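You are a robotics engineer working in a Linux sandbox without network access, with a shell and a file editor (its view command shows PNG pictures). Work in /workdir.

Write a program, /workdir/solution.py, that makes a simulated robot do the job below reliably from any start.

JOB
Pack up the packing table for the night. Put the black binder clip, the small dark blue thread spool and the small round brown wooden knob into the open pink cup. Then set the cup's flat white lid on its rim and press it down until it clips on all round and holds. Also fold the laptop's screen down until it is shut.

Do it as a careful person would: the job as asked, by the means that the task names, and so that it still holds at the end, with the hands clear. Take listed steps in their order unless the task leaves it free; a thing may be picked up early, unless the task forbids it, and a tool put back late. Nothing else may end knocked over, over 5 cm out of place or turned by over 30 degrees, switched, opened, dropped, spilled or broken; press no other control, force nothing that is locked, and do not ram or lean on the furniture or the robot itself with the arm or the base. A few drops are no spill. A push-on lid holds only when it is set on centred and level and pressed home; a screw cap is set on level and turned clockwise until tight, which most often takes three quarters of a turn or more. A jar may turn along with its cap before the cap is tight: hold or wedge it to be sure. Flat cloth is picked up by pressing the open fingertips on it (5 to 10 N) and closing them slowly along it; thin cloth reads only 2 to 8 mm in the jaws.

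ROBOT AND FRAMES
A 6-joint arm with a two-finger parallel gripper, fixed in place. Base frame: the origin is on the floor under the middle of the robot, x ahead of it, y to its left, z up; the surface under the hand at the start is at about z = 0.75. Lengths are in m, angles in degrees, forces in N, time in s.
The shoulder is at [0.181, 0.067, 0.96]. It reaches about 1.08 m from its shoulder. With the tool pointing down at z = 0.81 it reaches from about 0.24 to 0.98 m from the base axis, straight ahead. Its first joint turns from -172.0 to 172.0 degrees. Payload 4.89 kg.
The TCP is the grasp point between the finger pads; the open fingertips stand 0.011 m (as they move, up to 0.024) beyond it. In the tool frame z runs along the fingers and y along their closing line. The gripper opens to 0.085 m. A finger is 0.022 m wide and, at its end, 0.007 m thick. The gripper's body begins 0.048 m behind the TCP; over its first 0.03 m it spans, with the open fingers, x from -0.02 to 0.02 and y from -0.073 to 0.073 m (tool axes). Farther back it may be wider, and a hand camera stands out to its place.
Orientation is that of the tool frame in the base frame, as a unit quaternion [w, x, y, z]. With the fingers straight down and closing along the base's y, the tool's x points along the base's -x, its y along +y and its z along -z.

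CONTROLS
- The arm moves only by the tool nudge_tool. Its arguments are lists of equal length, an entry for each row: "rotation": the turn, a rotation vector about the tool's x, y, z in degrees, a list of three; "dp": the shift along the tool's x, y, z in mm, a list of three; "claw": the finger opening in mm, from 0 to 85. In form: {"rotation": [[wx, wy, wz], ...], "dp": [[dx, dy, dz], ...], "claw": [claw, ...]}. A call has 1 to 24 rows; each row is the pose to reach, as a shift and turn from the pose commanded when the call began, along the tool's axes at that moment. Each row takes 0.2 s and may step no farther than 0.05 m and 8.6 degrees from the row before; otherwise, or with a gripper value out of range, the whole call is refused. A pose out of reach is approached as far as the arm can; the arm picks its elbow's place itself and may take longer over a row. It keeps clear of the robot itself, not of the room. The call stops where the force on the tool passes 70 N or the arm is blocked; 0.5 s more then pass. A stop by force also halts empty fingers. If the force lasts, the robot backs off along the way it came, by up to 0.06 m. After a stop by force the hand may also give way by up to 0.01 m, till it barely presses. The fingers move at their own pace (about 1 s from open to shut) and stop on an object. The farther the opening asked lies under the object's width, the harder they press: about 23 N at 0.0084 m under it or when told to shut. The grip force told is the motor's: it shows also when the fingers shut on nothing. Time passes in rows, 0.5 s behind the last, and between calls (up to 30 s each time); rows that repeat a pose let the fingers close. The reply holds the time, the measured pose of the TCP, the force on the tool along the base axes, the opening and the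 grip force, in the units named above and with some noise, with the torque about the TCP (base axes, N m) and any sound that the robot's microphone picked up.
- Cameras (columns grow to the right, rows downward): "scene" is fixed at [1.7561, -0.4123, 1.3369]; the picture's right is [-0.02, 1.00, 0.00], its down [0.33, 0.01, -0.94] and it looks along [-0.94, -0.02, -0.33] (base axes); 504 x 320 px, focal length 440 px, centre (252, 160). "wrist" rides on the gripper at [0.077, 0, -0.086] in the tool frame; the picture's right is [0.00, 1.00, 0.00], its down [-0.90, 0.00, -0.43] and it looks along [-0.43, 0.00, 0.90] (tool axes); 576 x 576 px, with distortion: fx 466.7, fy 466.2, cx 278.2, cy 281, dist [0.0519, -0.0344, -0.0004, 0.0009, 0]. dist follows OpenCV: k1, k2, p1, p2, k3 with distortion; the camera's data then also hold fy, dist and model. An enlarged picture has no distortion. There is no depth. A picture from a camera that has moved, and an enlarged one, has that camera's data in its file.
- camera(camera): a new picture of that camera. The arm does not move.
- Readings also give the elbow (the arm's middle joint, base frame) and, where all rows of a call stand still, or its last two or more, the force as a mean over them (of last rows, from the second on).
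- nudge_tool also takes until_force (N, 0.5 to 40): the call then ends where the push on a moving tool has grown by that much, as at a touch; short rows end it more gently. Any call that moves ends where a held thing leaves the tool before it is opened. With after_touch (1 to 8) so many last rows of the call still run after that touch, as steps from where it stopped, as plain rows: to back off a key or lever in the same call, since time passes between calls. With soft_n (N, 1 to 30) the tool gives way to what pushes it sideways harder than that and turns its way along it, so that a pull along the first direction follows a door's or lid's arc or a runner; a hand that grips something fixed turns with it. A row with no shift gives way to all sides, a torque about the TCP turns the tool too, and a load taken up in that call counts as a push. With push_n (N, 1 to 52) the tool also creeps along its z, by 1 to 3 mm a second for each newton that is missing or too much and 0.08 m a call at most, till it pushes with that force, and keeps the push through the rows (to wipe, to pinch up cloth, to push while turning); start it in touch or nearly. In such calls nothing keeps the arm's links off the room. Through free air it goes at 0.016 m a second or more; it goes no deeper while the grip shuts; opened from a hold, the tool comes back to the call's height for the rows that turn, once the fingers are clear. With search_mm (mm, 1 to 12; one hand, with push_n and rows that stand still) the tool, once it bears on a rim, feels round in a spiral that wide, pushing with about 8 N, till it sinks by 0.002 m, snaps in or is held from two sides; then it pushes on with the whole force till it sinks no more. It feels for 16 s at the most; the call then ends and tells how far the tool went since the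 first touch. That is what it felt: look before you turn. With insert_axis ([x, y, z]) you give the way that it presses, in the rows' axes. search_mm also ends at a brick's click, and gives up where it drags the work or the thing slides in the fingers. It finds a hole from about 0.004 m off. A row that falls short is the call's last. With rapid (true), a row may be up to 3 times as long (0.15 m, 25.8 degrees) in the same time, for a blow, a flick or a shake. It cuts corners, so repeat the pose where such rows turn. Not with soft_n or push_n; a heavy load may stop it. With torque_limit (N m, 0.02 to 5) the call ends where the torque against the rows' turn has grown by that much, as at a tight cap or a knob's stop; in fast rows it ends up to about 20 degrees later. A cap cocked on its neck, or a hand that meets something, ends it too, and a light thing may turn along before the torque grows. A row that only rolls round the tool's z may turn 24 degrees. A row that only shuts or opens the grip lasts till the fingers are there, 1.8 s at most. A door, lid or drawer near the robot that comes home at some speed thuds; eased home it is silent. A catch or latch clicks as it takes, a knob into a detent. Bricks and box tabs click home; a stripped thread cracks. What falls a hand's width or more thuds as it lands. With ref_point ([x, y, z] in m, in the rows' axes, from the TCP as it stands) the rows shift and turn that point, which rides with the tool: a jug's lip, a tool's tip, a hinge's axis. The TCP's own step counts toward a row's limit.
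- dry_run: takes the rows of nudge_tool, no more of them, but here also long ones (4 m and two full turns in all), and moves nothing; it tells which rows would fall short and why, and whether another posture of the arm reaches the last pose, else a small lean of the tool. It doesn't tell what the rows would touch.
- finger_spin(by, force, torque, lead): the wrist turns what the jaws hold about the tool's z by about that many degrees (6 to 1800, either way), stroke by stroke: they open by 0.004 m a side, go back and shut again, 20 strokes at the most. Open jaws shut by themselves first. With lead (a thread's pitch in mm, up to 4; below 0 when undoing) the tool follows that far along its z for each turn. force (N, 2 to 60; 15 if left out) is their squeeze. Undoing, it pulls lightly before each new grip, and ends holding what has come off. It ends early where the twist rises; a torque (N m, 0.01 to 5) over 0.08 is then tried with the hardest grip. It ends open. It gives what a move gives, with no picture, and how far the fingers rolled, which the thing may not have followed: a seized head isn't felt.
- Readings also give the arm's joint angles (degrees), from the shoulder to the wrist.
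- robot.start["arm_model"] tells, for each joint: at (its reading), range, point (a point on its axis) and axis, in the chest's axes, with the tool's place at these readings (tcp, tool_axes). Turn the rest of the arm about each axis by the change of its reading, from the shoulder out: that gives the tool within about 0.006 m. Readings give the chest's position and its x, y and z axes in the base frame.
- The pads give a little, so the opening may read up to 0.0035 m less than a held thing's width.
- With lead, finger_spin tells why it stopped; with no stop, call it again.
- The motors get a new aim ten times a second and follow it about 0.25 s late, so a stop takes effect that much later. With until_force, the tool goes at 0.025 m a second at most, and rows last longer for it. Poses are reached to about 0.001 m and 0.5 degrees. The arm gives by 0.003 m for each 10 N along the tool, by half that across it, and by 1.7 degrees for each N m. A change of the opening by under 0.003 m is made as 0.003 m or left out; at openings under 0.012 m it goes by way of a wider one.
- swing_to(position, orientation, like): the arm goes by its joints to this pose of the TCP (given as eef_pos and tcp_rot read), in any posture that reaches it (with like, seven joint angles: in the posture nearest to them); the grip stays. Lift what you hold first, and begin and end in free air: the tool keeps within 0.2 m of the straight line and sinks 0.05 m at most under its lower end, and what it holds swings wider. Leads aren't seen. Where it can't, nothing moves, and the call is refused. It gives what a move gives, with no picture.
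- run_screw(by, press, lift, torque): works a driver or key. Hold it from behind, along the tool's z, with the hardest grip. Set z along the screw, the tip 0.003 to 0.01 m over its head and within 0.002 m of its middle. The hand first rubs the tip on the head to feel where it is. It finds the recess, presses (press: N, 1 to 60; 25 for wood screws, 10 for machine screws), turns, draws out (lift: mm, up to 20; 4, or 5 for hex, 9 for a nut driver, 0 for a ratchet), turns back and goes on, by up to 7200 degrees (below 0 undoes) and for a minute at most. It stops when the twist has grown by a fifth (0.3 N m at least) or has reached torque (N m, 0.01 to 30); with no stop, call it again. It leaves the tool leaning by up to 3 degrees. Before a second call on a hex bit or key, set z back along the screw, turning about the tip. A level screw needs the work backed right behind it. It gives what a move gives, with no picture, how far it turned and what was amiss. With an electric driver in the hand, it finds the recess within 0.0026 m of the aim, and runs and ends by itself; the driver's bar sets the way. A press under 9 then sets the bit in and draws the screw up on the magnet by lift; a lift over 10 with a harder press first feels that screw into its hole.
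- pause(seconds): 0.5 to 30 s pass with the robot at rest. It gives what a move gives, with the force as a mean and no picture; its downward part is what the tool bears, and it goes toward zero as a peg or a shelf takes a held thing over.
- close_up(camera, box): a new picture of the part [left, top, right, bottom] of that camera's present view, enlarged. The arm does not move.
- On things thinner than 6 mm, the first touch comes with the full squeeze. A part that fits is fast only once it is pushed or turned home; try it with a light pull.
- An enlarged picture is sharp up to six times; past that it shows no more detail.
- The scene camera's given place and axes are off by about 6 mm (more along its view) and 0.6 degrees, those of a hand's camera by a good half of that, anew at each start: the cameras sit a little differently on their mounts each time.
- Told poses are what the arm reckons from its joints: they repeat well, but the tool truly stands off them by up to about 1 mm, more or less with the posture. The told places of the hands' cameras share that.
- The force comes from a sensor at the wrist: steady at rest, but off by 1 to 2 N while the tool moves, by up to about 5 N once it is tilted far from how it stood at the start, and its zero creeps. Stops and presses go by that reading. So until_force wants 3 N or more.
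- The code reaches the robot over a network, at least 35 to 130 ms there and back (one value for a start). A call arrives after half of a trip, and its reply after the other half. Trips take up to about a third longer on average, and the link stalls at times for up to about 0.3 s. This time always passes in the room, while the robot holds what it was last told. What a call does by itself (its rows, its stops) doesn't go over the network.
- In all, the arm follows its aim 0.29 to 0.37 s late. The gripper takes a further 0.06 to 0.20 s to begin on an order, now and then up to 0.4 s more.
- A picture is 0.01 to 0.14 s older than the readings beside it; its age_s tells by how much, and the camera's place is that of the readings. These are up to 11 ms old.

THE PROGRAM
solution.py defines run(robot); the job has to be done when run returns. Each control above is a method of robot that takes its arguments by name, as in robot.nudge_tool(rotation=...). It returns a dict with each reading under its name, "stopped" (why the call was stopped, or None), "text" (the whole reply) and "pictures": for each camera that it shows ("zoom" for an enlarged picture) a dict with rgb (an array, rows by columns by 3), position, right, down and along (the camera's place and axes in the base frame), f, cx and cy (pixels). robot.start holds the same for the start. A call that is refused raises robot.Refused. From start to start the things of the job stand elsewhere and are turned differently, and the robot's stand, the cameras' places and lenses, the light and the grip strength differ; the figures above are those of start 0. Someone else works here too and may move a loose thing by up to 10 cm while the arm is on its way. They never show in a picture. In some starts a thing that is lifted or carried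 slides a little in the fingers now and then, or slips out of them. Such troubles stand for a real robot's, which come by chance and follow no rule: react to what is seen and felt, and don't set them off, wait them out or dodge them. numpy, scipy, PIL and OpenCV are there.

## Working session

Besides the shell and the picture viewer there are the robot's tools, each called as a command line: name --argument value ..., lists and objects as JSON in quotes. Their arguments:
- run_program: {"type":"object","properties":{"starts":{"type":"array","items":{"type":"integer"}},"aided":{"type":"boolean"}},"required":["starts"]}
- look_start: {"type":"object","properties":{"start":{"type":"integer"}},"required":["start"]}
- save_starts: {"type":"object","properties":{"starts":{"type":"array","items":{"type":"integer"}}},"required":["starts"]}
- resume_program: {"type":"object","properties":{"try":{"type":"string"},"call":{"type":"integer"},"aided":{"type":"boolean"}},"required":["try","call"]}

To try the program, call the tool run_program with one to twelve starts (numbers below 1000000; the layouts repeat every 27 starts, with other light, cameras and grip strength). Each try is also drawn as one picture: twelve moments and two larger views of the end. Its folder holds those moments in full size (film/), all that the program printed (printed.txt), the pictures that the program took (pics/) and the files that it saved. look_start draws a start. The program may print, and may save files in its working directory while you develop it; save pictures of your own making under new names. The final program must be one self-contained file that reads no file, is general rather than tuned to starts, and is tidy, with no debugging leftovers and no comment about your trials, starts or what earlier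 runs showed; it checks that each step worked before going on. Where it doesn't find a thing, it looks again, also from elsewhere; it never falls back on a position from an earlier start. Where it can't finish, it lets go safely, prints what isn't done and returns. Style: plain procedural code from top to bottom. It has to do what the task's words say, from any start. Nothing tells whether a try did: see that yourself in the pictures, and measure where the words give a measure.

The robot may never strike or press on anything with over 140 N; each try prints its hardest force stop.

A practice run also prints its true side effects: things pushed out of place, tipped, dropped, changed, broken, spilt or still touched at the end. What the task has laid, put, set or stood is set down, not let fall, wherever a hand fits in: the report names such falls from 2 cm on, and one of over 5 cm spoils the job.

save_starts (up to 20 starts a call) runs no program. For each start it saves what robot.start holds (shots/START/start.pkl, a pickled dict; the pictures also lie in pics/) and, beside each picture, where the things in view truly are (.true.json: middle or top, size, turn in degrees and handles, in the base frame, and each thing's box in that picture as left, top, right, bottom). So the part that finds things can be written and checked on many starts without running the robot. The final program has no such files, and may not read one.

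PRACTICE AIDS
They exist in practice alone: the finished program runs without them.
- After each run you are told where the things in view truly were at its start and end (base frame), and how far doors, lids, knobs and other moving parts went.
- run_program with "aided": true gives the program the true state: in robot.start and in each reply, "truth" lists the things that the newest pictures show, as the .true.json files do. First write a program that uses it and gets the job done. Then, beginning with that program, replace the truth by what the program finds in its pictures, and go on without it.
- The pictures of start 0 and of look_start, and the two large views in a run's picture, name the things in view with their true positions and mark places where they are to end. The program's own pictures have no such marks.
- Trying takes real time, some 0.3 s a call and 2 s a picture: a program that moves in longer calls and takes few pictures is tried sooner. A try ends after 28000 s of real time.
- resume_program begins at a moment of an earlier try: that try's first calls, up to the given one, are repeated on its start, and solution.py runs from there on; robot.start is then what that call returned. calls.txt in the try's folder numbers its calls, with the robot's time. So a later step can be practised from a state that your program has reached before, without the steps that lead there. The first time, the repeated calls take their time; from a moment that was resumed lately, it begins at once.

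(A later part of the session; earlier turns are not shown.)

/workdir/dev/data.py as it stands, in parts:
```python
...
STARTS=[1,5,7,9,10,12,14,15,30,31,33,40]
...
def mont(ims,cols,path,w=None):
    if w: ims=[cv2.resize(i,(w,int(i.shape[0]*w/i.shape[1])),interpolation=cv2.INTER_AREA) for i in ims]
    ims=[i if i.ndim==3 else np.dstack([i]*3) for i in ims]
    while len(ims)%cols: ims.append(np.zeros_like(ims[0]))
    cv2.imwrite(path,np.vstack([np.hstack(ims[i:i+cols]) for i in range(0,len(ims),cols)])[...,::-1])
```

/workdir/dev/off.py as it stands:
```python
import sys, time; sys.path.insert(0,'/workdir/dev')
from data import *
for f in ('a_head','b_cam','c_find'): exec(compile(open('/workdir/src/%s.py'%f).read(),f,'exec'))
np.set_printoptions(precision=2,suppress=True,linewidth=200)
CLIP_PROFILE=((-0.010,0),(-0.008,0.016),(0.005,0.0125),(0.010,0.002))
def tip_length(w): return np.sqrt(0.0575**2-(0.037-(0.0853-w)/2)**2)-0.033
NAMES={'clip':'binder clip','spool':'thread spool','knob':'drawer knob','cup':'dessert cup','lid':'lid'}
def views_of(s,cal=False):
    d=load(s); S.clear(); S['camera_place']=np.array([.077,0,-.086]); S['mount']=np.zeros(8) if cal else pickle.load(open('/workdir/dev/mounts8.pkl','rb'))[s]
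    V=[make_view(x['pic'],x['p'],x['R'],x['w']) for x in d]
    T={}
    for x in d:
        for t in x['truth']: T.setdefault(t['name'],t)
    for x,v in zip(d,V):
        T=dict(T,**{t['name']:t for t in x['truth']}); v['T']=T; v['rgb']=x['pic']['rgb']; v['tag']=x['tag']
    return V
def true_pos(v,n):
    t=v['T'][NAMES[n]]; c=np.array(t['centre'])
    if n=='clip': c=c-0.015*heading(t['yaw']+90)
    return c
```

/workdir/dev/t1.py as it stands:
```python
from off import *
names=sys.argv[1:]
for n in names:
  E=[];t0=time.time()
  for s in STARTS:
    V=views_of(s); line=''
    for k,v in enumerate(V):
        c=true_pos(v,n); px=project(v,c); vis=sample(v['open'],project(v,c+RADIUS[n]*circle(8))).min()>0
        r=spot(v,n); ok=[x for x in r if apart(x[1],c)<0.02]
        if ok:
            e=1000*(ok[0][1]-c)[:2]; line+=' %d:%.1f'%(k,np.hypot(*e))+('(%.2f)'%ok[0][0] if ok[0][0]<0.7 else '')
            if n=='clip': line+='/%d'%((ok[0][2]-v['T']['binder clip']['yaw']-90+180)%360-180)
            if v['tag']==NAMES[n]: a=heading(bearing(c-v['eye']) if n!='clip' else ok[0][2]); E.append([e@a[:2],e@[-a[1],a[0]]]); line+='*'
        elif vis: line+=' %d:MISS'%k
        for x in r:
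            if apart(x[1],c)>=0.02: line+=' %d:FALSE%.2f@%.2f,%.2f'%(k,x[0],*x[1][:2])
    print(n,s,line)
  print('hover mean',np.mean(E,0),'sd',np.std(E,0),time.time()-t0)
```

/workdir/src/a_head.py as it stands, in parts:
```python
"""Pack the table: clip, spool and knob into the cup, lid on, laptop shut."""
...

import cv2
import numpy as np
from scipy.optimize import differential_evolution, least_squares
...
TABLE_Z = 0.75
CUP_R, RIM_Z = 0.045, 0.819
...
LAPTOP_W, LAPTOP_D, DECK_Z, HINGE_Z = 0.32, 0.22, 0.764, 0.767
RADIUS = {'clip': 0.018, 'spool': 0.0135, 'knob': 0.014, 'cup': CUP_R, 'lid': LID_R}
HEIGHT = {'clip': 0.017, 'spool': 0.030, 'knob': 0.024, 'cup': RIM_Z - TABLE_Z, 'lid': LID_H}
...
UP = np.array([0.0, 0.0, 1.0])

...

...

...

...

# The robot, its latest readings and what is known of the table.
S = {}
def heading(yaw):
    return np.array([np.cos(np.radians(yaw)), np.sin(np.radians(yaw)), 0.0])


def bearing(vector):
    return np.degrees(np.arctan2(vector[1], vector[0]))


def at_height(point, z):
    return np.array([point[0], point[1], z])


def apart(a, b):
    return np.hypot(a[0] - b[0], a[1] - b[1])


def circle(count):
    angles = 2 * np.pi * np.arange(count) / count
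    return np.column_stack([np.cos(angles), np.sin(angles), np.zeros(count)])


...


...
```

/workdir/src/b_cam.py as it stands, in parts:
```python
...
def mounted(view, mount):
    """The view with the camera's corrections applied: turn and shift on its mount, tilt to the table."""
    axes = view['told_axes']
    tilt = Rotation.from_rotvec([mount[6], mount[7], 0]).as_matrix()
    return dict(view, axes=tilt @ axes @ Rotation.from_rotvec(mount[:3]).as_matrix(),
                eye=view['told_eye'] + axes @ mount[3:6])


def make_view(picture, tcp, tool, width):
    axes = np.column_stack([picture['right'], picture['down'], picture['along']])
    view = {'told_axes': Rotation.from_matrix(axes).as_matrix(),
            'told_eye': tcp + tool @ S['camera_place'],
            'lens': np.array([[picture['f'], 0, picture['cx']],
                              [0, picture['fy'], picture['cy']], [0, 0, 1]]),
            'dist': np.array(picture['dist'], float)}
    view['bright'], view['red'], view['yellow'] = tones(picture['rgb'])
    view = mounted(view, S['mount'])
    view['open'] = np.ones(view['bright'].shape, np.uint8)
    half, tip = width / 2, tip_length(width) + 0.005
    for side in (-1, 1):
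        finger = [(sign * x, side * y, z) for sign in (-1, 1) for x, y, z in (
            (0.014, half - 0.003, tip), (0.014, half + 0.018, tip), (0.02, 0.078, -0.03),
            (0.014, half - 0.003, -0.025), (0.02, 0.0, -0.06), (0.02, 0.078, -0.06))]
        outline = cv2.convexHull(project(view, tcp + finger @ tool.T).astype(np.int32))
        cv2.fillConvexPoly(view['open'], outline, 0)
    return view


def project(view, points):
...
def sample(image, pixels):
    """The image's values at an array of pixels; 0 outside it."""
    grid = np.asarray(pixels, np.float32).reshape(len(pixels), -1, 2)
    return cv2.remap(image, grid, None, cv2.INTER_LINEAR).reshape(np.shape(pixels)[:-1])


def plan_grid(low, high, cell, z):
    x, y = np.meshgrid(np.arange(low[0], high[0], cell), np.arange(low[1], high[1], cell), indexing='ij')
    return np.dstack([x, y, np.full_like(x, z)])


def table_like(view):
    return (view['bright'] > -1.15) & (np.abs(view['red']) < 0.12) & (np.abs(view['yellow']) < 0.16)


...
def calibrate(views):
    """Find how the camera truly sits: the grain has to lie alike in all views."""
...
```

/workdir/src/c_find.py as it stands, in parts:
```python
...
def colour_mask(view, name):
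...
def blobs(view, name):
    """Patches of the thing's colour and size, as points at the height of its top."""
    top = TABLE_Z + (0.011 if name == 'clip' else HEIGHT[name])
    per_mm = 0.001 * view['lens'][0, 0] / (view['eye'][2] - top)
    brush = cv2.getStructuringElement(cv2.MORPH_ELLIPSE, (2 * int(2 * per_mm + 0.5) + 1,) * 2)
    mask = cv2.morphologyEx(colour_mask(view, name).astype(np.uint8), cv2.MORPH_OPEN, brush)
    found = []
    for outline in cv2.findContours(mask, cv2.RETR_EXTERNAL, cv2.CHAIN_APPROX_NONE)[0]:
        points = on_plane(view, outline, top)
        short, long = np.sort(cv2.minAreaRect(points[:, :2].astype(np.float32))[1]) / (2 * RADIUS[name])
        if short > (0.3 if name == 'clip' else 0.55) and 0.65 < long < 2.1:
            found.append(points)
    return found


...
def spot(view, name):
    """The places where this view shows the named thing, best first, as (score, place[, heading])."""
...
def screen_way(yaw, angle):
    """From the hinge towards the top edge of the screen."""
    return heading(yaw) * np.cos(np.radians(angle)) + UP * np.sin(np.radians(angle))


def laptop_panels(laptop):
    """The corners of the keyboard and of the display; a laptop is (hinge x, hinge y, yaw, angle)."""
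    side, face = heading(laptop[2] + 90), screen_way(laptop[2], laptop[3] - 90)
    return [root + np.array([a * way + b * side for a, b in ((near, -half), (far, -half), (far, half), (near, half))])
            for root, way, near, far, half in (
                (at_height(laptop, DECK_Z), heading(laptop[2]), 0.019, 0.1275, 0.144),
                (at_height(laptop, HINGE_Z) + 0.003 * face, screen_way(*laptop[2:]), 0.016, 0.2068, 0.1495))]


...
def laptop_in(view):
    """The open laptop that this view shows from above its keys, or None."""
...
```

```bash
cd /workdir; python - <<'E'
s=open('src/c_find.py').read()
s=s.replace("        print(seed,rough,share,end=' ')\n","").replace("0.016, 0.2085, 0.1495","0.016, 0.2068, 0.1495")
open('src/c_find.py','w').write(s)
s=open('src/a_head.py').read()
s=s.replace("UP = np.array","CLIP_PROFILE = ((-0.010, 0.0), (-0.008, 0.016), (0.005, 0.0125), (0.010, 0.002))\nUP = np.array")
s=s.replace("import cv2\n","from itertools import product\n\nimport cv2\n")
s+='''def tip_length(width):
    """How far the fingertips stand beyond the TCP at this opening."""
    return np.sqrt(0.0575 ** 2 - (0.037 - (0.0853 - width) / 2) ** 2) - 0.033


def tool_axes(yaw, lean=0.0, roll=0.0):
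    """Fingers down and leaning towards the heading yaw; the camera is on the opposite side."""
    return Rotation.from_euler('ZYX', [yaw, -lean, roll], degrees=True).as_matrix() @ np.diag([-1.0, 1.0, -1.0])


'''
open('src/a_head.py','w').write(s)
s=open('src/b_cam.py').read()
s=s.replace("        cv2.fillConvexPoly(view['open'], outline, 0)\n","        cv2.fillConvexPoly(view['open'], outline, 0)\n")
open('src/b_cam.py','w').write(s)
E
cat > src/d_move.py <<'E'
# ------------------------------------------------------------------ moving

def note(reply):
    w, x, y, z = reply['tcp_rot']
    S.update(tcp=np.array(reply['eef_pos'], float), tool=Rotation.from_quat([x, y, z, w]).as_matrix(),
             width=reply['width'], force=np.array(reply['force'], float), text=reply.get('text', ''))
    return reply.get('stopped')


def between(start, start_tool, goal, goal_tool, step, turn):
    """Poses along a straight line; the wrist turns the way that keeps it within its range."""
    angles = Rotation.from_matrix([tool @ np.diag([-1.0, 1.0, -1.0]) for tool in (start_tool, goal_tool)])
    first, last = angles.as_euler('ZYX', degrees=True) * [1, -1, 1]
    first[0], last[0] = (first[0] + 225) % 360 - 225, (last[0] + 225) % 360 - 225
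    count = int(np.ceil(max(np.linalg.norm(goal - start) / step, np.abs(last - first).sum() / turn, 1)))
    return [(start + (goal - start) * k / count, tool_axes(*(first + (last - first) * k / count)))
            for k in range(1, count + 1)]


def send(poses, **options):
    tcp, tool = S['tcp'], S['tool']
    return note(S['robot'].nudge_tool(
        rotation=[Rotation.from_matrix(tool.T @ axes).as_rotvec(degrees=True).tolist() for _, axes in poses],
        dp=[(1000 * tool.T @ (point - tcp)).tolist() for point, _ in poses],
        claw=[S['claw']] * len(poses), **options))


def move(goal, tool=None, step=0.04, **options):
    """Go in a straight line. Returns why the arm stopped early, or None."""
    tool = S['tool'] if tool is None else tool
    for _ in range(8):
        poses = between(S['tcp'], S['tool'], np.asarray(goal, float), tool, step, 200 * max(step, 0.015))
        stopped = send(poses[:24], **options)
        if stopped or len(poses) <= 24:
            break
    return stopped


def settle(goal, tool):
    """Go the last bit to a pose, as exactly as the arm can."""
    for _ in range(3):
        if move(goal, tool, 0.01) or np.linalg.norm(S['tcp'] - goal) < 0.0003:
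            break


def jaws(opening):
    S['claw'] = 1000.0 * opening
    send([(S['tcp'], S['tool'])])


def wrist_joints(tcp, tool):
    """The three joints behind the hand, and how far the arm is stretched (1 is its limit)."""
    outer = tcp - 0.242 * tool[:, 2]
    distance = apart(outer, SHOULDER)
    if distance < 0.2:
        return np.array([outer] * 3), 2.0
    side = heading(bearing(outer - SHOULDER) - np.degrees(np.arcsin(0.134 / distance)) + 90)
    forward = np.cross(tool[:, 2], side)
    middle = outer - 0.1 * forward / np.linalg.norm(forward)
    inner = middle - 0.134 * side
    return np.array([outer, middle, inner]), np.linalg.norm(inner - SHOULDER) / 0.805


def hand_shape(width):
    """Balls (x, y, z, radius) in the tool's frame that outline the hand."""
    tip, half = tip_length(width), width / 2
    edge = [(half, tip), (half + 0.007, tip), (half + 0.0135, tip - 0.006), (half + 0.0135, tip - 0.036),
            (half + 0.031, tip - 0.043), (0.07, -0.075), (0.07, -0.095)]
    outline = np.vstack([np.linspace(a, b, 3)[:-1] for a, b in zip(edge, edge[1:])])
    balls = [(x, side * y, z, 0) for x in (-0.011, 0.011) for side in (-1, 1) for y, z in outline]
    balls += [(0, y, -0.068, 0.02) for y in (-0.04, 0, 0.04)]
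    balls += [(0, 0, z, 0.043) for z in (-0.11, -0.14, -0.17, -0.2)]
    balls += [(x, 0, -0.102, 0.026) for x in (-0.035, 0.05, 0.08)]
    return np.array(balls)


def gaps(points, ignore=()):
    """How far each point is from the laptop, the known things and the other things on the table."""
    cells = np.clip((points[:, :2] - MAP_LOW) / MAP_CELL, 0, np.array(S['room'].shape) - 1).astype(int)
    room = S['room'][cells[:, 0], cells[:, 1]]
    gap = np.maximum(room, points[:, 2] - TABLE_Z - np.clip(0.085 - 2 * room, 0.085, 0.25))
    for name, place in S['at'].items():
        if name not in ignore:
            beside = np.linalg.norm(points[:, :2] - place[:2], axis=1) - RADIUS[name]
            gap = np.minimum(gap, np.maximum(beside, points[:, 2] - TABLE_Z - HEIGHT[name]))
    if S['laptop'] is not None:
        yaw = S['laptop'][2]
        for angle in (0, S['laptop'][3]):
            axes = np.column_stack([heading(yaw + 90), screen_way(yaw, angle), screen_way(yaw, angle + 90)])
            local = (points - at_height(S['laptop'], HINGE_Z)) @ axes - [0, LAPTOP_D / 2, 0]
            gap = np.minimum(gap, np.max(np.abs(local) - [LAPTOP_W / 2, LAPTOP_D / 2, 0.005], axis=1))
    return gap


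def trouble(poses, shape, margin, ignore=()):
    """Summed over the poses: by how much the hand lacks its margin of room. Out of reach counts as 1."""
    total = 0.0
    for tcp, tool in poses:
        joints, stretch = wrist_joints(tcp, tool)
        points = np.vstack([tcp + shape[:, :3] @ tool.T, joints])
        gap = np.min(gaps(points, ignore) - np.append(shape[:, 3], [0.065] * 3))
        total += max(margin - gap, 0) + 4 * max(0.004 - gap, 0) + (stretch > 1)
    return total


def travel(goal, tool, load=(), ignore=()):
    """Go round or over what stands in the way; a load, given as balls, is carried low and slowly."""
    start, start_tool = S['tcp'], S['tool']
    shape = np.vstack([hand_shape(max(S['width'], S['claw'] / 1000)), *load])
    routes = [[(goal, tool)]]
    for lane, z in product((1.0, 0.48, 0.44, 0.4, 0.36, 0.32, 0.28), (0.0, 0.84, 0.88, 0.94, 1.04)):
        out, back = (np.array([min(end[0], lane), end[1], max(end[2], z)]) for end in (start, goal))
        routes.append([(out, start_tool), (back, tool), (goal, tool)])

    def cost(route):
        corners = [(start, start_tool)] + route
        legs = [(a, b) for a, b in zip(corners, corners[1:]) if b is route[0] or b[0] is not a[0]]
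        poses = [pose for a, b in legs for pose in between(*a, *b, 0.03, 20)]
        height = np.mean([tcp[2] for tcp, _ in poses])
        return (sum(np.linalg.norm(b[0] - a[0]) for a, b in legs) + (4 * height if load else 0)
                + 30 * trouble(poses, shape, 0.025, ignore))

    for point, axes in min(routes, key=cost):
        if np.linalg.norm(point - S['tcp']) > 0.003 or not np.allclose(axes, S['tool'], atol=0.01):
            stopped = move(point, axes, 0.025 if load else 0.04)
            if stopped:
                return stopped
    return None


# ----------------------------------------------------------------- looking

def look():
    """A picture from the hand's camera, once the arm stands still."""
    send([(S['tcp'], S['tool'])])
    return make_view(S['robot'].camera(camera='wrist')['pictures']['wrist'], S['tcp'], S['tool'], S['width'])


def look_from(x, y, z, yaw, lean):
    if S['width'] < 0.08:
        S['claw'] = 85.0
    travel(np.array([x, y, z]), tool_axes(yaw, lean))
    return look()


def remember(name, sighting):
    S['at'][name] = at_height(sighting[1], TABLE_Z)
    if name == 'clip':
        S['clip_yaw'] = sighting[2]


def follow(view, name):
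    """Whether the view shows the thing near its last place; if so, its new place is noted."""
    for sighting in spot(view, name):
        if sighting[0] > SURE[name] and apart(sighting[1], S['at'][name]) < 0.16:
            remember(name, sighting)
            return True
    return False


def map_table(views):
    """For each spot of the table: how far it is from anything that is no part of the job."""
    grid = plan_grid(MAP_LOW, MAP_HIGH, MAP_CELL, TABLE_Z)
    clear = np.zeros(grid.shape[:2], bool)
    for view in views:
        clear |= sample(view['open'] & table_like(view), project(view, grid)) > 0
    clear[:np.argmax(clear.mean(axis=1) > 0.6) + 3] = True
    for name, place in S['at'].items():
        clear |= np.linalg.norm(grid - place, axis=2) < RADIUS[name] + 0.018
    if S['laptop'] is not None:
        local = grid - at_height(S['laptop'], TABLE_Z)
        clear |= ((np.abs(local @ heading(S['laptop'][2]) - 0.04) < LAPTOP_D - 0.02)
                  & (np.abs(local @ heading(S['laptop'][2] + 90)) < LAPTOP_W / 2 + 0.025))
    clear = cv2.medianBlur(clear.astype(np.uint8), 5)
    outside, inside = (cv2.distanceTransform(mask, cv2.DIST_L2, 5) for mask in (clear, 1 - clear))
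    S['room'] = MAP_CELL * (outside - inside - 0.5)


def survey():
    """Look over the whole table, calibrate the camera and find the things."""
    views = [look_from(*station) for station in STATIONS]
    if not calibrate(views[3:]):
        print('The camera could not be calibrated on the table.')
    views = [mounted(view, S['mount']) for view in views]
    for name in RADIUS:
        sightings = [sighting for view in views for sighting in spot(view, name) if sighting[0] > SURE[name]]
        if sightings:
            remember(name, max(sightings, key=lambda one: sum(
                other[0] for other in sightings if apart(one[1], other[1]) < 0.012) + one[0]))
    S['laptop'] = laptop_in(views[2])
    map_table(views)


def search(name):
    """Look for a thing that is not where it was: first above that place, then all over the table."""
    stations = list(STATIONS[:5] + MORE_STATIONS)
    last = S['at'].pop(name, None)
    if last is not None:
        yaw = bearing(last - SHOULDER)
        stations.sort(key=lambda station: apart(station, last))
        stations = [(*(last - 0.06 * heading(yaw))[:2], 1.06, yaw + turn, 0) for turn in (0, -50)] + stations
    for station in stations:
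        sightings = [sighting for sighting in spot(look_from(*station), name) if sighting[0] > SURE[name]]
        if sightings:
            remember(name, sightings[0])
            return True
    return False


def close_look(name, plan):
    """Bring the hand to the pose that plan() gives and see the thing from there, following it if it has moved.

    Returns the view, or None if the thing is not to be found.
    """
    for _ in range(6):
        if name not in S['at'] and not search(name):
            return None
        before = S['at'][name]
        travel(*plan())
        view = look()
        shifted = 0.0
        for other in list(S['at']):
            old = S['at'][other]
            if follow(view, other):
                shifted = max(shifted, apart(old, S['at'][other]))
        if S['at'][name] is before:
            if not search(name):
                return None
        elif shifted < 0.012:
            return view
    return None


E
cat > src/e_items.py <<'E'
# ------------------------------------------------- small things into the cup

def grasp_point(name, tool):
    """Where the TCP goes for the pads to take the upper part of the thing."""
    place = S['at'][name] + (0.002 * heading(S['clip_yaw']) if name == 'clip' else 0)
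    slant = 0.011 * abs(tool[2, 0]) + 0.037 * abs(tool[2, 1])
    pads = max(GRIP_HEIGHT[name], 0.003 + slant) + 0.006 * abs(tool[2, 2])
    return at_height(place, TABLE_Z + pads) - (tip_length(0.03) - 0.006) * tool[:, 2]


def plan_grasp(name):
    """The pose above the thing from which the fingers can come down on it with most room."""
    outward = bearing(S['at'][name] - SHOULDER)
    yaws = np.arange(-165, 76, 15) if name != 'clip' else S['clip_yaw'] + np.arange(-540, 181, 180)
    shape = hand_shape(OPENING)

    def cost(option):
        yaw, lean, roll = option
        tool = tool_axes(*option)
        poses = [(grasp_point(name, tool) - back * tool[:, 2], tool) for back in (0, 0.03, 0.07, HOVER)]
        return (1000 * trouble(poses, shape, 0.018, [name])
                + 0.3 * abs(lean) + abs(roll) + 0.04 * abs(yaw - outward))

    tool = tool_axes(*min(product([yaw for yaw in yaws if -165 <= yaw <= 75],
                                  (0, 10, 20, 30, 40, -10, -20), (0, -15, 15)), key=cost))
    return grasp_point(name, tool) - HOVER * tool[:, 2], tool


def holding():
    return 0.008 < S['width'] < OPENING - 0.003


def pick(name):
    """Take the thing and lift it a little. Returns whether it is in the hand."""
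    tool = S['tool']
    if name == 'clip':
        twist = (S['clip_yaw'] - bearing(np.cross(tool[:, 1], UP)) + 90) % 180 - 90
        tool = Rotation.from_euler('z', twist, degrees=True).as_matrix() @ tool
        S['handles_ahead'] = -np.sign(heading(S['clip_yaw']) @ tool[:, 0])
    point = grasp_point(name, tool)
    S['claw'] = 1000 * OPENING
    move(point - 0.07 * tool[:, 2], tool, 0.02)
    if move(point, tool, 0.005, until_force=4):
        move(S['tcp'] - 0.003 * tool[:, 2])
    if np.linalg.norm(S['tcp'] - point) < 0.016:
        jaws(0)
        if holding():
            move(point - 0.05 * tool[:, 2], tool, 0.015)
    if holding() and S['claw'] == 0:
        return True
    jaws(OPENING)
    move(point - HOVER * tool[:, 2], tool, 0.02)
    return False


def release_point(tool, offset):
    """Where the TCP goes for the fingers to reach as deep into the cup as they fit, offset ahead of its axis."""
    lean = np.arccos(-tool[2, 2])
    depth = 0.039 * np.cos(lean) - 0.011 * np.sin(lean)
    offset = max(offset, depth * np.tan(lean) - 0.014)
    tips = at_height(S['at']['cup'], RIM_Z - depth) + offset * heading(bearing(-tool[:, 0]))
    return tips - tip_length(0.03) * tool[:, 2]


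def plan_release():
    """The most upright tool that reaches into the cup."""
    outward = bearing(S['at']['cup'] - SHOULDER)

    def cost(option):
        tool = tool_axes(outward + option[0], option[1])
        poses = [(release_point(tool, 0.012) + rise * UP, tool) for rise in (0, 0.07, 0.14)]
        return 1000 * trouble(poses, hand_shape(0.04), 0.015, ['cup']) + option[1] + 0.05 * abs(option[0])

    turn, lean = min(product(range(-60, 61, 15), range(0, 41, 2)), key=cost)
    return tool_axes(outward + turn, lean)


def above_cup(rise):
    tool = plan_release()
    return release_point(tool, 0) + rise * UP, tool


def put_in_cup(name):
    """Carry what the hand holds to the cup and let go of it deep inside. Returns whether that was done."""
    load = [(x, 0, 0.026, 0.016) for x in ([0, -0.03 * S['handles_ahead']] if name == 'clip' else [0])]
    for rise in (0.075, 0.075, 0.075, 0.075):
        before = S['at']['cup']
        travel(*above_cup(rise), load=load)
        if not holding():
            return False
        seen = follow(look(), 'cup')
        for higher in () if seen else (0.1, 0.2):
            travel(at_height(before - 0.6 * higher * heading(bearing(before)), 0.87 + higher), S['tool'], load=load)
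            if follow(look(), 'cup'):
                break
        if seen and apart(before, S['at']['cup']) < 0.01:
            break
    else:
        return False
    tool = S['tool']
    point = release_point(tool, CUP_SIDE[name] * S['handles_ahead'])
    move(point + 0.062 * UP, tool, 0.01)
    if holding() and move(point, tool, 0.005, until_force=3) and holding():
        move(S['tcp'] + 0.001 * UP)
    inside = holding() and S['tcp'][2] < point[2] + 0.03
    if inside:
        jaws(S['width'] + 0.008)
    move(point + 0.075 * UP, tool, 0.015)
    return inside


def put_down(place):
    """Set what the hand holds back on the table."""
    travel(*place, load=[(0, 0, 0.026, 0.016)])
    move(S['tcp'] + 0.06 * S['tool'][:, 2], None, 0.005, until_force=3)
    jaws(OPENING)
    move(*place, 0.02)


def pack(name):
    """Put the thing into the cup and see that it lies there."""
    for _ in range(6):
        if 'cup' not in S['at'] and not search('cup'):
            return False
        S['claw'] = 85.0
        if close_look(name, lambda: plan_grasp(name)) is None:
            return False
        if not pick(name):
            continue
        place = S['tcp'], S['tool']
        del S['at'][name]
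        if put_in_cup(name):
            S['claw'] = 85.0
            view = close_look('cup', lambda: above_cup(0.14))
            return True
        elif holding():
            put_down(place)
            S['at'][name] = at_height(place[0], TABLE_Z)
            search('cup')
        else:
            S['at'][name] = at_height(S['tcp'], TABLE_Z)
            move(S['tcp'] - 0.05 * S['tool'][:, 2])
            search(name)
    return False


E
cat > src/z_run.py <<'E'
def run(robot):
    S.clear()
    S.update(robot=robot, claw=85.0, mount=np.zeros(8), at={}, laptop=None, room=np.ones((1, 1)), handles_ahead=1)
    note(robot.start)
    S['camera_place'] = S['tool'].T @ (np.array(robot.start['pictures']['wrist']['position']) - S['tcp'])
    survey()
    for name in ('clip', 'spool', 'knob'):
        print(name, pack(name))
E
python - <<'E'
s=open('/workdir/src/a_head.py').read()
s=s.replace("# The robot, its latest","""# Where the arm's first two joints meet.
SHOULDER = np.array([0.06, 0.0, 0.96])

# Poses to look over the table from: x, y, z, yaw, lean.
STATIONS = ((0.42, 0.0, 1.2, 0, -12), (0.36, -0.33, 1.2, 0, -8), (0.62, -0.42, 1.2, 0, -20),
            (0.38, -0.66, 1.2, -15, -8), (0.38, -0.66, 1.2, -80, 0),
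            (0.40, -0.64, 1.06, -130, -10), (0.40, -0.64, 1.06, -60, -10), (0.40, -0.64, 1.06, 20, -10))
MORE_STATIONS = ((0.45, 0.15, 1.12, -90, 0), (0.45, -0.15, 1.12, 70, 0), (0.36, -0.1, 1.08, -20, 0),
                 (0.36, -0.42, 1.02, 0, 15), (0.34, -0.8, 1.1, -45, 0), (0.52, -0.7, 1.12, -70, 0))
MAP_LOW, MAP_HIGH, MAP_CELL = (0.1, -1.2), (1.0, 0.45), 0.005

# The least score of a sighting that is believed.
SURE = {'clip': 0.76, 'spool': 0.5, 'knob': 0.68, 'cup': 0.55, 'lid': 0.55}

# For the small things: the jaws' opening, the distance to look from, the fingertips' height
# over the table, and the offset in the cup towards the clip's handles.
OPENING, HOVER = 0.058, 0.11
GRIP_HEIGHT = {'clip': 0.006, 'spool': 0.014, 'knob': 0.010}
CUP_SIDE = {'clip': -0.008, 'spool': 0.011, 'knob': -0.011}

# The robot, its latest""")
open('/workdir/src/a_head.py','w').write(s)
E
cat > dev/dbg.py <<'E'


# ---- debug wrapper (development only)
import pickle, time as _time
_N={'clip':'binder clip','spool':'thread spool','knob':'drawer knob','cup':'dessert cup','lid':'lid'}
_D={'views':[],'T':{},'t':0}
class _Spy:
    def __init__(s,r): s._r=r; s.start=r.start; s.Refused=r.Refused; s.n=0
    def __getattr__(s,k):
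        f=getattr(s._r,k)
        def g(**kw):
            r=f(**kw); s.n+=1; _D['t']=r.get('time',_D['t'])
            if k=='camera':
                _D['T'].update({t['name']:t for t in r.get('truth') or []})
                _D['views'].append(dict(tag=_D.get('tag'),n=s.n,pic=r['pictures'][kw['camera']],p=S['tcp'],R=S['tool'],w=S['width'],truth=r.get('truth') or [],mount=S['mount'],place=S['camera_place'],at=dict(S['at']),cast=S.get('cast')))
            else:
                h=[l for l in r['text'].split('\n') if l.startswith('heard')]
                if h or (r['stopped'] and ('until_force' not in kw or 'asked' not in r['stopped'] or _D.get('tag') in ('pick','put_in_cup'))):
                    print('  !',s.n,_D.get('tag'),(r['stopped'] or '')[:40],h or '',np.round(r['eef_pos'],4).tolist(),'w',r['width'])
            return r
        return g
def _tr(n):
    t=_D['T'].get(_N[n]); return t and np.array(t['centre'])
def _wrap(name,after=None):
    f=globals().get(name)
    if f is None: return
    def g(*a,**k):
        old=_D.get('tag'); _D['tag']=name; _D['arg']=a
        try: r=f(*a,**k)
        finally: _D['tag']=old
        if after: after(a,r)
        return r
    globals()[name]=g
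def _ang():
    return np.round(Rotation.from_matrix(S['tool']@np.diag([-1.,1,-1])).as_euler('ZYX',degrees=True)*[1,-1,1]).astype(int).tolist()
def _say(tag): return lambda a,r: print(' ',S['robot'].n,tag,*[x for x in a if isinstance(x,str)],r if r is None or isinstance(r,(bool,np.bool_,float,str)) else 'ok',_ang(),'w',S['width'])
_wrap('survey',lambda a,r: print('found',*['%s:%s'%(n,'?' if _tr(n) is None else '%.0f'%(1000*apart(p,_tr(n)))) for n,p in S['at'].items()],S['laptop'] is not None))
_wrap('close_look')
for _n in ('search','put_down'): _wrap(_n,_say(_n))
for _n in ('pick','put_in_cup'): _wrap(_n,_say(_n))
_run=run
def run(robot):
    t0=_time.process_time()
    try: _run(_Spy(robot))
    finally:
        pickle.dump(_D['views'],open('data.pkl','wb')); print('t',_D['t'],'cpu %.0f'%(_time.process_time()-t0),'calls',S['robot'].n,'pics',len(_D['views']))
E
cat > dev/build.sh <<'E'
cd /workdir; cat src/*.py > final.py; if [ "$1" = final ]; then cp final.py solution.py; else cat final.py dev/dbg.py $1 > solution.py; fi; python -m pyflakes solution.py 2>/dev/null; python -c "import solution"
E
sh dev/build.sh
python - <<'E'
s=open('/workdir/dev/off.py').read()
s=s.replace("for f in ('a_head','b_cam','c_find'): exec(compile(open('/workdir/src/%s.py'%f).read(),f,'exec'))","for f in sorted(glob.glob('/workdir/src/*.py')): exec(compile(open(f).read(),f,'exec'))")
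open('/workdir/dev/off.py','w').write(s)
E
cat > dev/t11.py <<'E'
from off import *
ims=[]
for s in STARTS:
    V=views_of(s,True); it=iter(V[:8]); look_from=lambda *a: next(it)
    S.update(at={},laptop=None,room=np.ones((1,1))); t=time.time(); survey(); t1=time.time()-t
    line=''
    for n in ('clip','spool','knob'):
        if n not in S['at']: line+=' %s MISSING'%n; continue
        t=time.time(); p,R=plan_grasp(n); a=np.round(Rotation.from_matrix(R@np.diag([-1.,1,-1])).as_euler('ZYX',degrees=True)*[1,-1,1])
        g=grasp_point(n,R); sh=hand_shape(OPENING)
        line+=' %s e%.1f %s gap %.0f'%(n,1000*apart(S['at'][n],true_pos(V[7],n)),a,1000*np.min(gaps(g+sh[:,:3]@R.T,[n])-sh[:,3]))
    R=plan_release()
    print(s,'%.1f %.1f'%(t1,time.time()-t),line,np.round(Rotation.from_matrix(R@np.diag([-1.,1,-1])).as_euler('ZYX',degrees=True)*[1,-1,1]),S['laptop'][2:])
    im=np.clip(128+S['room']*1500,0,255).astype(np.uint8); im[S['room']<0]=0; im=np.dstack([im]*3)
    for n,p in S['at'].items(): cv2.circle(im,tuple(((p[:2]-MAP_LOW)/MAP_CELL).astype(int)[::-1]),int(RADIUS[n]/MAP_CELL),(255,0,0),-1)
    ims.append(im)
mont(ims,4,'/workdir/m.png')
E
python dev/t11.py
```

```text
Traceback (most recent call last):
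  File "/workdir/dev/t11.py", line 5, in <module>
    S.update(at={},laptop=None,room=np.ones((1,1))); t=time.time(); survey(); t1=time.time()-t
                                                                    ~~~~~~^^
  File "/workdir/src/d_move.py", line 181, in survey
    views = [look_from(*station) for station in STATIONS]
             ~~~~~~~~~^^^^^^^^^^
  File "/workdir/src/d_move.py", line 140, in look_from
    if S['width'] < 0.08:
       ~^^^^^^^^^
KeyError: 'width'
```

```bash
cd /workdir; sed -i 's/^from off import \*/from off import *\nimport off/; s/; look_from=lambda/; off.look_from=lambda/' dev/t11.py; python dev/t11.py
```

```text
1 2.4 0.5  clip e0.8 [-80.  -0.   0.] gap 134 spool e0.7 [-15.  30.  -0.] gap 30 knob e2.2 [-75.  10.  -0.] gap 56 [-60.  12.   0.] [ 12.39 127.5 ]
5 2.8 0.4  clip e1.3 [16. -0.  0.] gap 40 spool e0.8 [-45.  -0.   0.] gap 37 knob e1.4 [-120.   -0.  -15.] gap 4 [-62.  -0.   0.] [ 12.  127.7]
7 2.4 0.4  clip e1.3 [-48.  -0.   0.] gap 131 spool e3.7 [-30.  30.  -0.] gap 25 knob e3.3 [-15.  -0.   0.] gap 20 [-66.  -0.   0.] [ 11.63 127.43]
9 2.0 0.3  clip e1.4 [68. -0.  0.] gap 73 spool e3.6 [-15.  -0.   0.] gap 43 knob e1.4 [-75.  -0.   0.] gap 26 [-56.  -0.   0.] [ 11.67 126.98]
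10 2.7 0.5  clip e1.7 [-60.  -0.   0.] gap 37 spool e1.1 [-15.  40.   0.] gap 23 knob e1.1 [-60.  -0.   0.] gap 21 [-55.   8.   0.] [ 12.26 127.63]
12 2.1 0.3  clip e0.6 [-4. -0.  0.] gap 67 spool e0.7 [-15.  -0.   0.] gap 79 knob e1.1 [-75.  20.  -0.] gap 21 [-69.  18.  -0.] [ 12.1 127.1]
14 2.1 0.4  clip e0.2 [-36.  -0.   0.] gap 113 spool e0.6 [-45.  -0.   0.] gap 55 knob e0.3 [15. 10.  0.] gap 27 [-64.  10.   0.] [ 11.93 127.4 ]
15 2.7 0.4  clip e0.9 [-56.  -0.   0.] gap 87 spool e1.4 [ 0. -0.  0.] gap 97 knob e1.0 [-75.  -0.   0.] gap 34 [-64.  -0.   0.] [ 11.78 127.04]
30 2.3 0.5  clip e0.7 [20. -0.  0.] gap 233 spool e0.7 [-30.  20.   0.] gap 21 knob e1.1 [-75.  10.  -0.] gap 29 [-58.  12.   0.] [ 12.04 127.69]
31 2.4 0.4  clip e1.6 [-44.  -0.   0.] gap 97 spool e1.3 [-60.  -0.   0.] gap 40 knob e0.7 [45. 10.  0.] gap 18 [-44.  24.   0.] [ 12.07 127.5 ]
33 1.9 0.3  clip MISSING spool e3.8 [-15.  -0.   0.] gap 71 knob e1.9 [-60.  -0.   0.] gap 18 [-58.   2.   0.] [ 12.  127.3]
40 2.9 0.5  clip e0.6 [-48.  -0.   0.] gap 91 spool e0.3 [-15.  -0.   0.] gap 36 knob e1.5 [-165.   -0.    0.] gap 16 [-120.   -0.    0.] [ 12.01 127.62]/workdir/src/e_items.py:58: RuntimeWarning: invalid value encountered in arccos
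  lean = np.arccos(-tool[2, 2])
```

View /workdir/m.png

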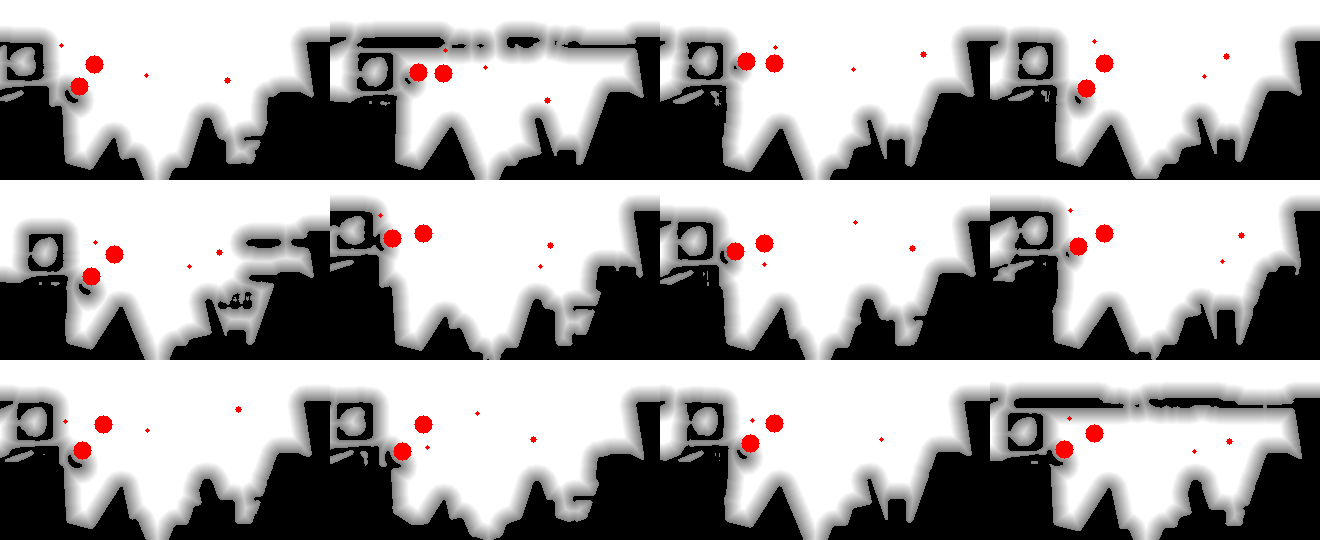

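```bash
cd /workdir; python - <<'E'
s=open('src/d_move.py').read()
s=s.replace('''    clear = np.zeros(grid.shape[:2], bool)
    for view in views:
        clear |= sample(view['open'] & table_like(view), project(view, grid)) > 0
    clear[:np.argmax(clear.mean(axis=1) > 0.6) + 3] = True
''','''    clear, light = np.zeros((2, *grid.shape[:2]), bool)
    for view in views:
        pixels = project(view, grid)
        cup = cv2.dilate(colour_mask(view, 'cup').astype(np.uint8), np.ones((9, 9), np.uint8))
        clear |= sample(view['open'] & (table_like(view) | (view['bright'] > 0) | cup), pixels) > 0
        light |= sample(view['open'] & (view['bright'] > -0.35), pixels) > 0
    front_edge = np.argmax(light.mean(axis=1) > 0.5)
    clear[:front_edge + 3] = True
''')
open('src/d_move.py','w').write(s)
s=open('src/e_items.py').read()
s=s.replace("np.arccos(-tool[2, 2])","np.arcsin(abs(tool[2, 0]))")
open('src/e_items.py','w').write(s)
s=open('src/c_find.py').read()
s=s.replace('''    mask = cv2.morphologyEx(colour_mask(view, name).astype(np.uint8), cv2.MORPH_OPEN, brush)
    found = []
    for outline in cv2.findContours(mask, cv2.RETR_EXTERNAL, cv2.CHAIN_APPROX_NONE)[0]:
''','''    mask = colour_mask(view, name).astype(np.uint8)
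    masks = [mask]
    if name == 'clip':
        # Glare on the clip's top leaves only a dark border.
        masks.append(cv2.morphologyEx(mask, cv2.MORPH_CLOSE, brush, iterations=4))
    found = []
    for outline in [outline for mask in masks for outline in cv2.findContours(
            cv2.morphologyEx(mask, cv2.MORPH_OPEN, brush), cv2.RETR_EXTERNAL, cv2.CHAIN_APPROX_NONE)[0]]:
''')
s=s.replace("        if short > (0.3 if name == 'clip' else 0.55) and 0.65 < long < 2.1:\n","        new = all(apart(points.mean(axis=0), other.mean(axis=0)) > 0.004 for other in found)\n        if new and short > (0.3 if name == 'clip' else 0.55) and 0.65 < long < 2.1:\n")
open('src/c_find.py','w').write(s)
E
python dev/t11.py; sed -i 's/if apart(x\[1\],c)>=0.02:/if apart(x[1],c)>=0.02 and x[0]>SURE[n]-0.05:/; s/if ok\[0\]\[0\]<0.7/if ok[0][0]<SURE[n]+0.12/' dev/t1.py; python dev/t1.py clip lid cup knob
```

```text
1 4.4 0.5  clip e0.8 [-80.  -0.   0.] gap 134 spool e0.7 [-15.  30.  -0.] gap 30 knob e2.2 [-75.  10.  -0.] gap 56 [-60.  12.   0.] [ 12.39 127.5 ]
5 3.6 0.4  clip e1.3 [16. -0.  0.] gap 40 spool e0.8 [-45.  -0.   0.] gap 37 knob e1.4 [-60.  -0.   0.] gap 29 [-62.  -0.   0.] [ 12.  127.7]
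7 3.3 0.4  clip e1.3 [-48.  -0.   0.] gap 131 spool e3.7 [-30.  30.  -0.] gap 25 knob e3.3 [-15.  -0.   0.] gap 20 [-66.  -0.   0.] [ 11.63 127.43]
9 3.5 0.4  clip e1.4 [68. -0.  0.] gap 73 spool e3.6 [-15.  -0.   0.] gap 43 knob e1.4 [-75.  -0.   0.] gap 26 [-56.  -0.   0.] [ 11.67 126.98]
10 4.1 0.4  clip e1.7 [-60.  -0.   0.] gap 89 spool e1.1 [-15.  40.   0.] gap 23 knob e1.1 [-60.  -0.   0.] gap 21 [-55.   8.   0.] [ 12.26 127.63]
12 3.8 0.5  clip e0.6 [-4. -0.  0.] gap 67 spool e0.7 [-15.  -0.   0.] gap 79 knob e1.1 [-75.  20.  -0.] gap 21 [-69.  18.  -0.] [ 12.1 127.1]
14 3.2 0.4  clip e0.2 [-36.  -0.   0.] gap 113 spool e0.6 [-45.  -0.   0.] gap 55 knob e0.3 [15. 10.  0.] gap 27 [-64.  10.   0.] [ 11.93 127.4 ]
15 3.5 0.5  clip e0.9 [-56.  -0.   0.] gap 87 spool e1.4 [ 0. -0.  0.] gap 97 knob e1.0 [-75.  -0.   0.] gap 34 [-64.  -0.   0.] [ 11.78 127.04]
30 3.0 0.5  clip e0.7 [20. -0.  0.] gap 233 spool e0.7 [-30.  20.   0.] gap 21 knob e1.1 [-75.  10.  -0.] gap 29 [-58.  12.   0.] [ 12.04 127.69]
31 3.5 0.4  clip e1.6 [-44.  -0.   0.] gap 97 spool e1.3 [-60.  -0.   0.] gap 40 knob e0.7 [45. 10.  0.] gap 18 [-44.  24.   0.] [ 12.07 127.5 ]
33 2.7 0.4  clip MISSING spool e3.8 [-15.  -0.   0.] gap 71 knob e1.9 [-60.  -0.   0.] gap 18 [-58.   2.   0.] [ 12.  127.3]
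40 4.2 0.4  clip e0.2 [-48.  -0.   0.] gap 110 spool e0.3 [-15.  -0.   0.] gap 36 knob e1.5 [-75.  -0.   0.] gap 46 [-60.  20.   0.] [ 12.01 127.62]
clip 1  0:0.2/4 1:2.1(0.67)/0 12:1.3/0*
clip 5  0:1.7/-2 2:0.2/2 12:0.6/2*
clip 7  0:1.7/0 12:0.7/4*
clip 9  0:2.6(0.70)/-2 1:0.9(0.86)/-2 11:FALSE0.73@0.49,-0.12 12:0.7/-2*
clip 10  0:1.5/0 1:0.6(0.82)/0 2:1.3(0.73)/-24 12:1.5/0*
clip 12  0:1.1/-1 1:0.8/3 2:9.8(0.62)/95 11:FALSE0.82@0.53,-0.14 12:1.2/-1*
clip 14  0:0.6/-2 12:2.2/-2*
clip 15  0:0.5/-1 12:1.2/-1*
clip 30  0:0.4/1 12:0.8/1*
clip 31  0:1.3/0 1:1.4/0 2:1.1/0 12:1.4/0*
clip 33  0:4.2(0.57)/3 11:FALSE0.87@0.50,-0.09 12:1.8/-1*
clip 40  0:0.4/-1 1:1.0(0.71)/-1 2:FALSE0.75@0.33,-0.30 2:FALSE0.72@0.33,-0.23 2:FALSE0.71@0.56,-0.18 4:FALSE0.75@0.32,-1.06 11:FALSE0.83@0.56,-0.18 12:1.3/-1*
hover mean [0.25 0.27] sd [1.07 0.68] 34.52534198760986
lid 1  3:0.3 4:0.4 5:0.4 6:0.4 7:0.5 9:0.1*
lid 5  1:1.1 2:1.0 3:0.8 4:0.9 5:0.6 6:0.8 7:0.8 9:1.1*
lid 7  1:0.9 2:1.2 3:0.7 4:0.7 5:0.3 6:0.6 7:0.7 9:0.7* 10:0.4
lid 9  1:1.2(0.66) 2:2.2 3:1.5 4:1.3 5:1.3 6:1.4 7:1.6 9:1.6*
lid 10  1:0.7 2:0.4 3:0.1 4:0.2 5:0.2 6:0.2 7:0.3 9:0.2*
lid 12  3:0.7 4:0.5 5:0.5 6:0.7 7:0.6 9:0.5*
lid 14  2:0.9 3:0.6 4:0.6 5:0.5 6:0.3 7:0.4 9:1.0*
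lid 15  1:0.2(0.63) 2:0.4 3:0.5 4:0.5 5:0.4 6:0.4 7:0.6 9:0.6*
lid 30  2:0.4 3:0.2 4:0.1 5:0.1 6:0.2 7:0.2 9:0.0*
lid 31  2:1.0(0.57) 3:0.8 4:1.0 5:0.8 6:0.9 7:0.9 9:0.9*
lid 33  1:1.4 2:2.1 3:1.0 4:1.1 5:1.0 6:1.3 7:1.1 9:1.1*
lid 40  2:0.5 3:0.5 4:0.5 5:0.6 6:0.6 7:0.5 9:0.5*
hover mean [ 0.08 -0.22] sd [0.48 0.6 ] 11.034239768981934
cup 1  3:0.9 4:0.7 5:0.5 6:0.7 8:0.5*
cup 5  3:0.9 4:0.7 5:0.3 6:0.4 7:0.8 8:0.3*
cup 7  3:1.1 4:1.2 5:0.3 6:1.0 7:0.6 8:0.5*
cup 9  3:2.6 4:2.3 5:1.7 6:1.4 8:1.3*
cup 10  3:0.7 4:0.6 8:0.7*
cup 12  3:1.0 4:0.5 8:0.6*
cup 14  3:0.4 4:0.4 6:0.2 7:0.4 8:0.2*
cup 15  3:1.1 4:0.6 5:0.3 6:0.9 7:0.7 8:0.6*
cup 30  3:1.3 4:0.9 6:0.4 8:0.5*
cup 31  4:0.4 6:0.7 8:0.5*
cup 33  3:1.9 4:1.8 5:1.3 6:1.9 7:1.6 8:1.7*
cup 40  3:1.2 4:1.0 6:1.0 8:1.1*
hover mean [-0.37 -0.27] sd [0.48 0.48] 6.703508138656616
knob 1  3:1.5 4:1.2 7:12.2(0.53) 10:0.9*
knob 5  1:0.3 2:0.7 3:1.0 4:2.3 5:1.2 6:2.0 7:0.7 9:4.5(0.78) 10:0.7*
knob 7  1:1.3 2:0.7 3:0.7 3:FALSE0.82@0.46,-1.01 4:1.3 4:FALSE0.66@0.33,-1.01 5:0.1 6:0.8 7:0.6 9:0.5 10:0.6*
knob 9  3:1.5 3:FALSE0.76@0.47,-0.92 4:1.3 5:1.8 6:1.1 7:2.5 10:1.3*
knob 10  2:11.6(0.51) 3:0.2 4:0.6 5:0.6 6:0.9 7:0.3 10:0.4*
knob 12  3:10.9(0.51) 4:0.2(0.75) 10:1.2(0.77)*
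knob 14  2:MISS 3:1.6(0.79) 4:0.6 5:0.2 6:0.7(0.80) 7:0.9 10:0.5*
knob 15  3:0.4 4:0.3 5:1.6 6:0.7 10:0.4*
knob 30  3:1.1 4:0.4(0.72) 6:1.0(0.74) 10:0.7*
knob 31  2:MISS 3:1.3 4:0.9 5:0.8 6:0.8 7:7.0(0.59) 10:1.2*
knob 33  3:1.7 4:1.8 5:1.4 6:1.9 7:1.4 8:1.2 10:1.8*
knob 40  3:1.4 4:1.9(0.80) 5:1.4 6:1.3 7:1.4 10:1.1*
hover mean [-0.53 -0.23] sd [0.68 0.41] 5.642343282699585
```

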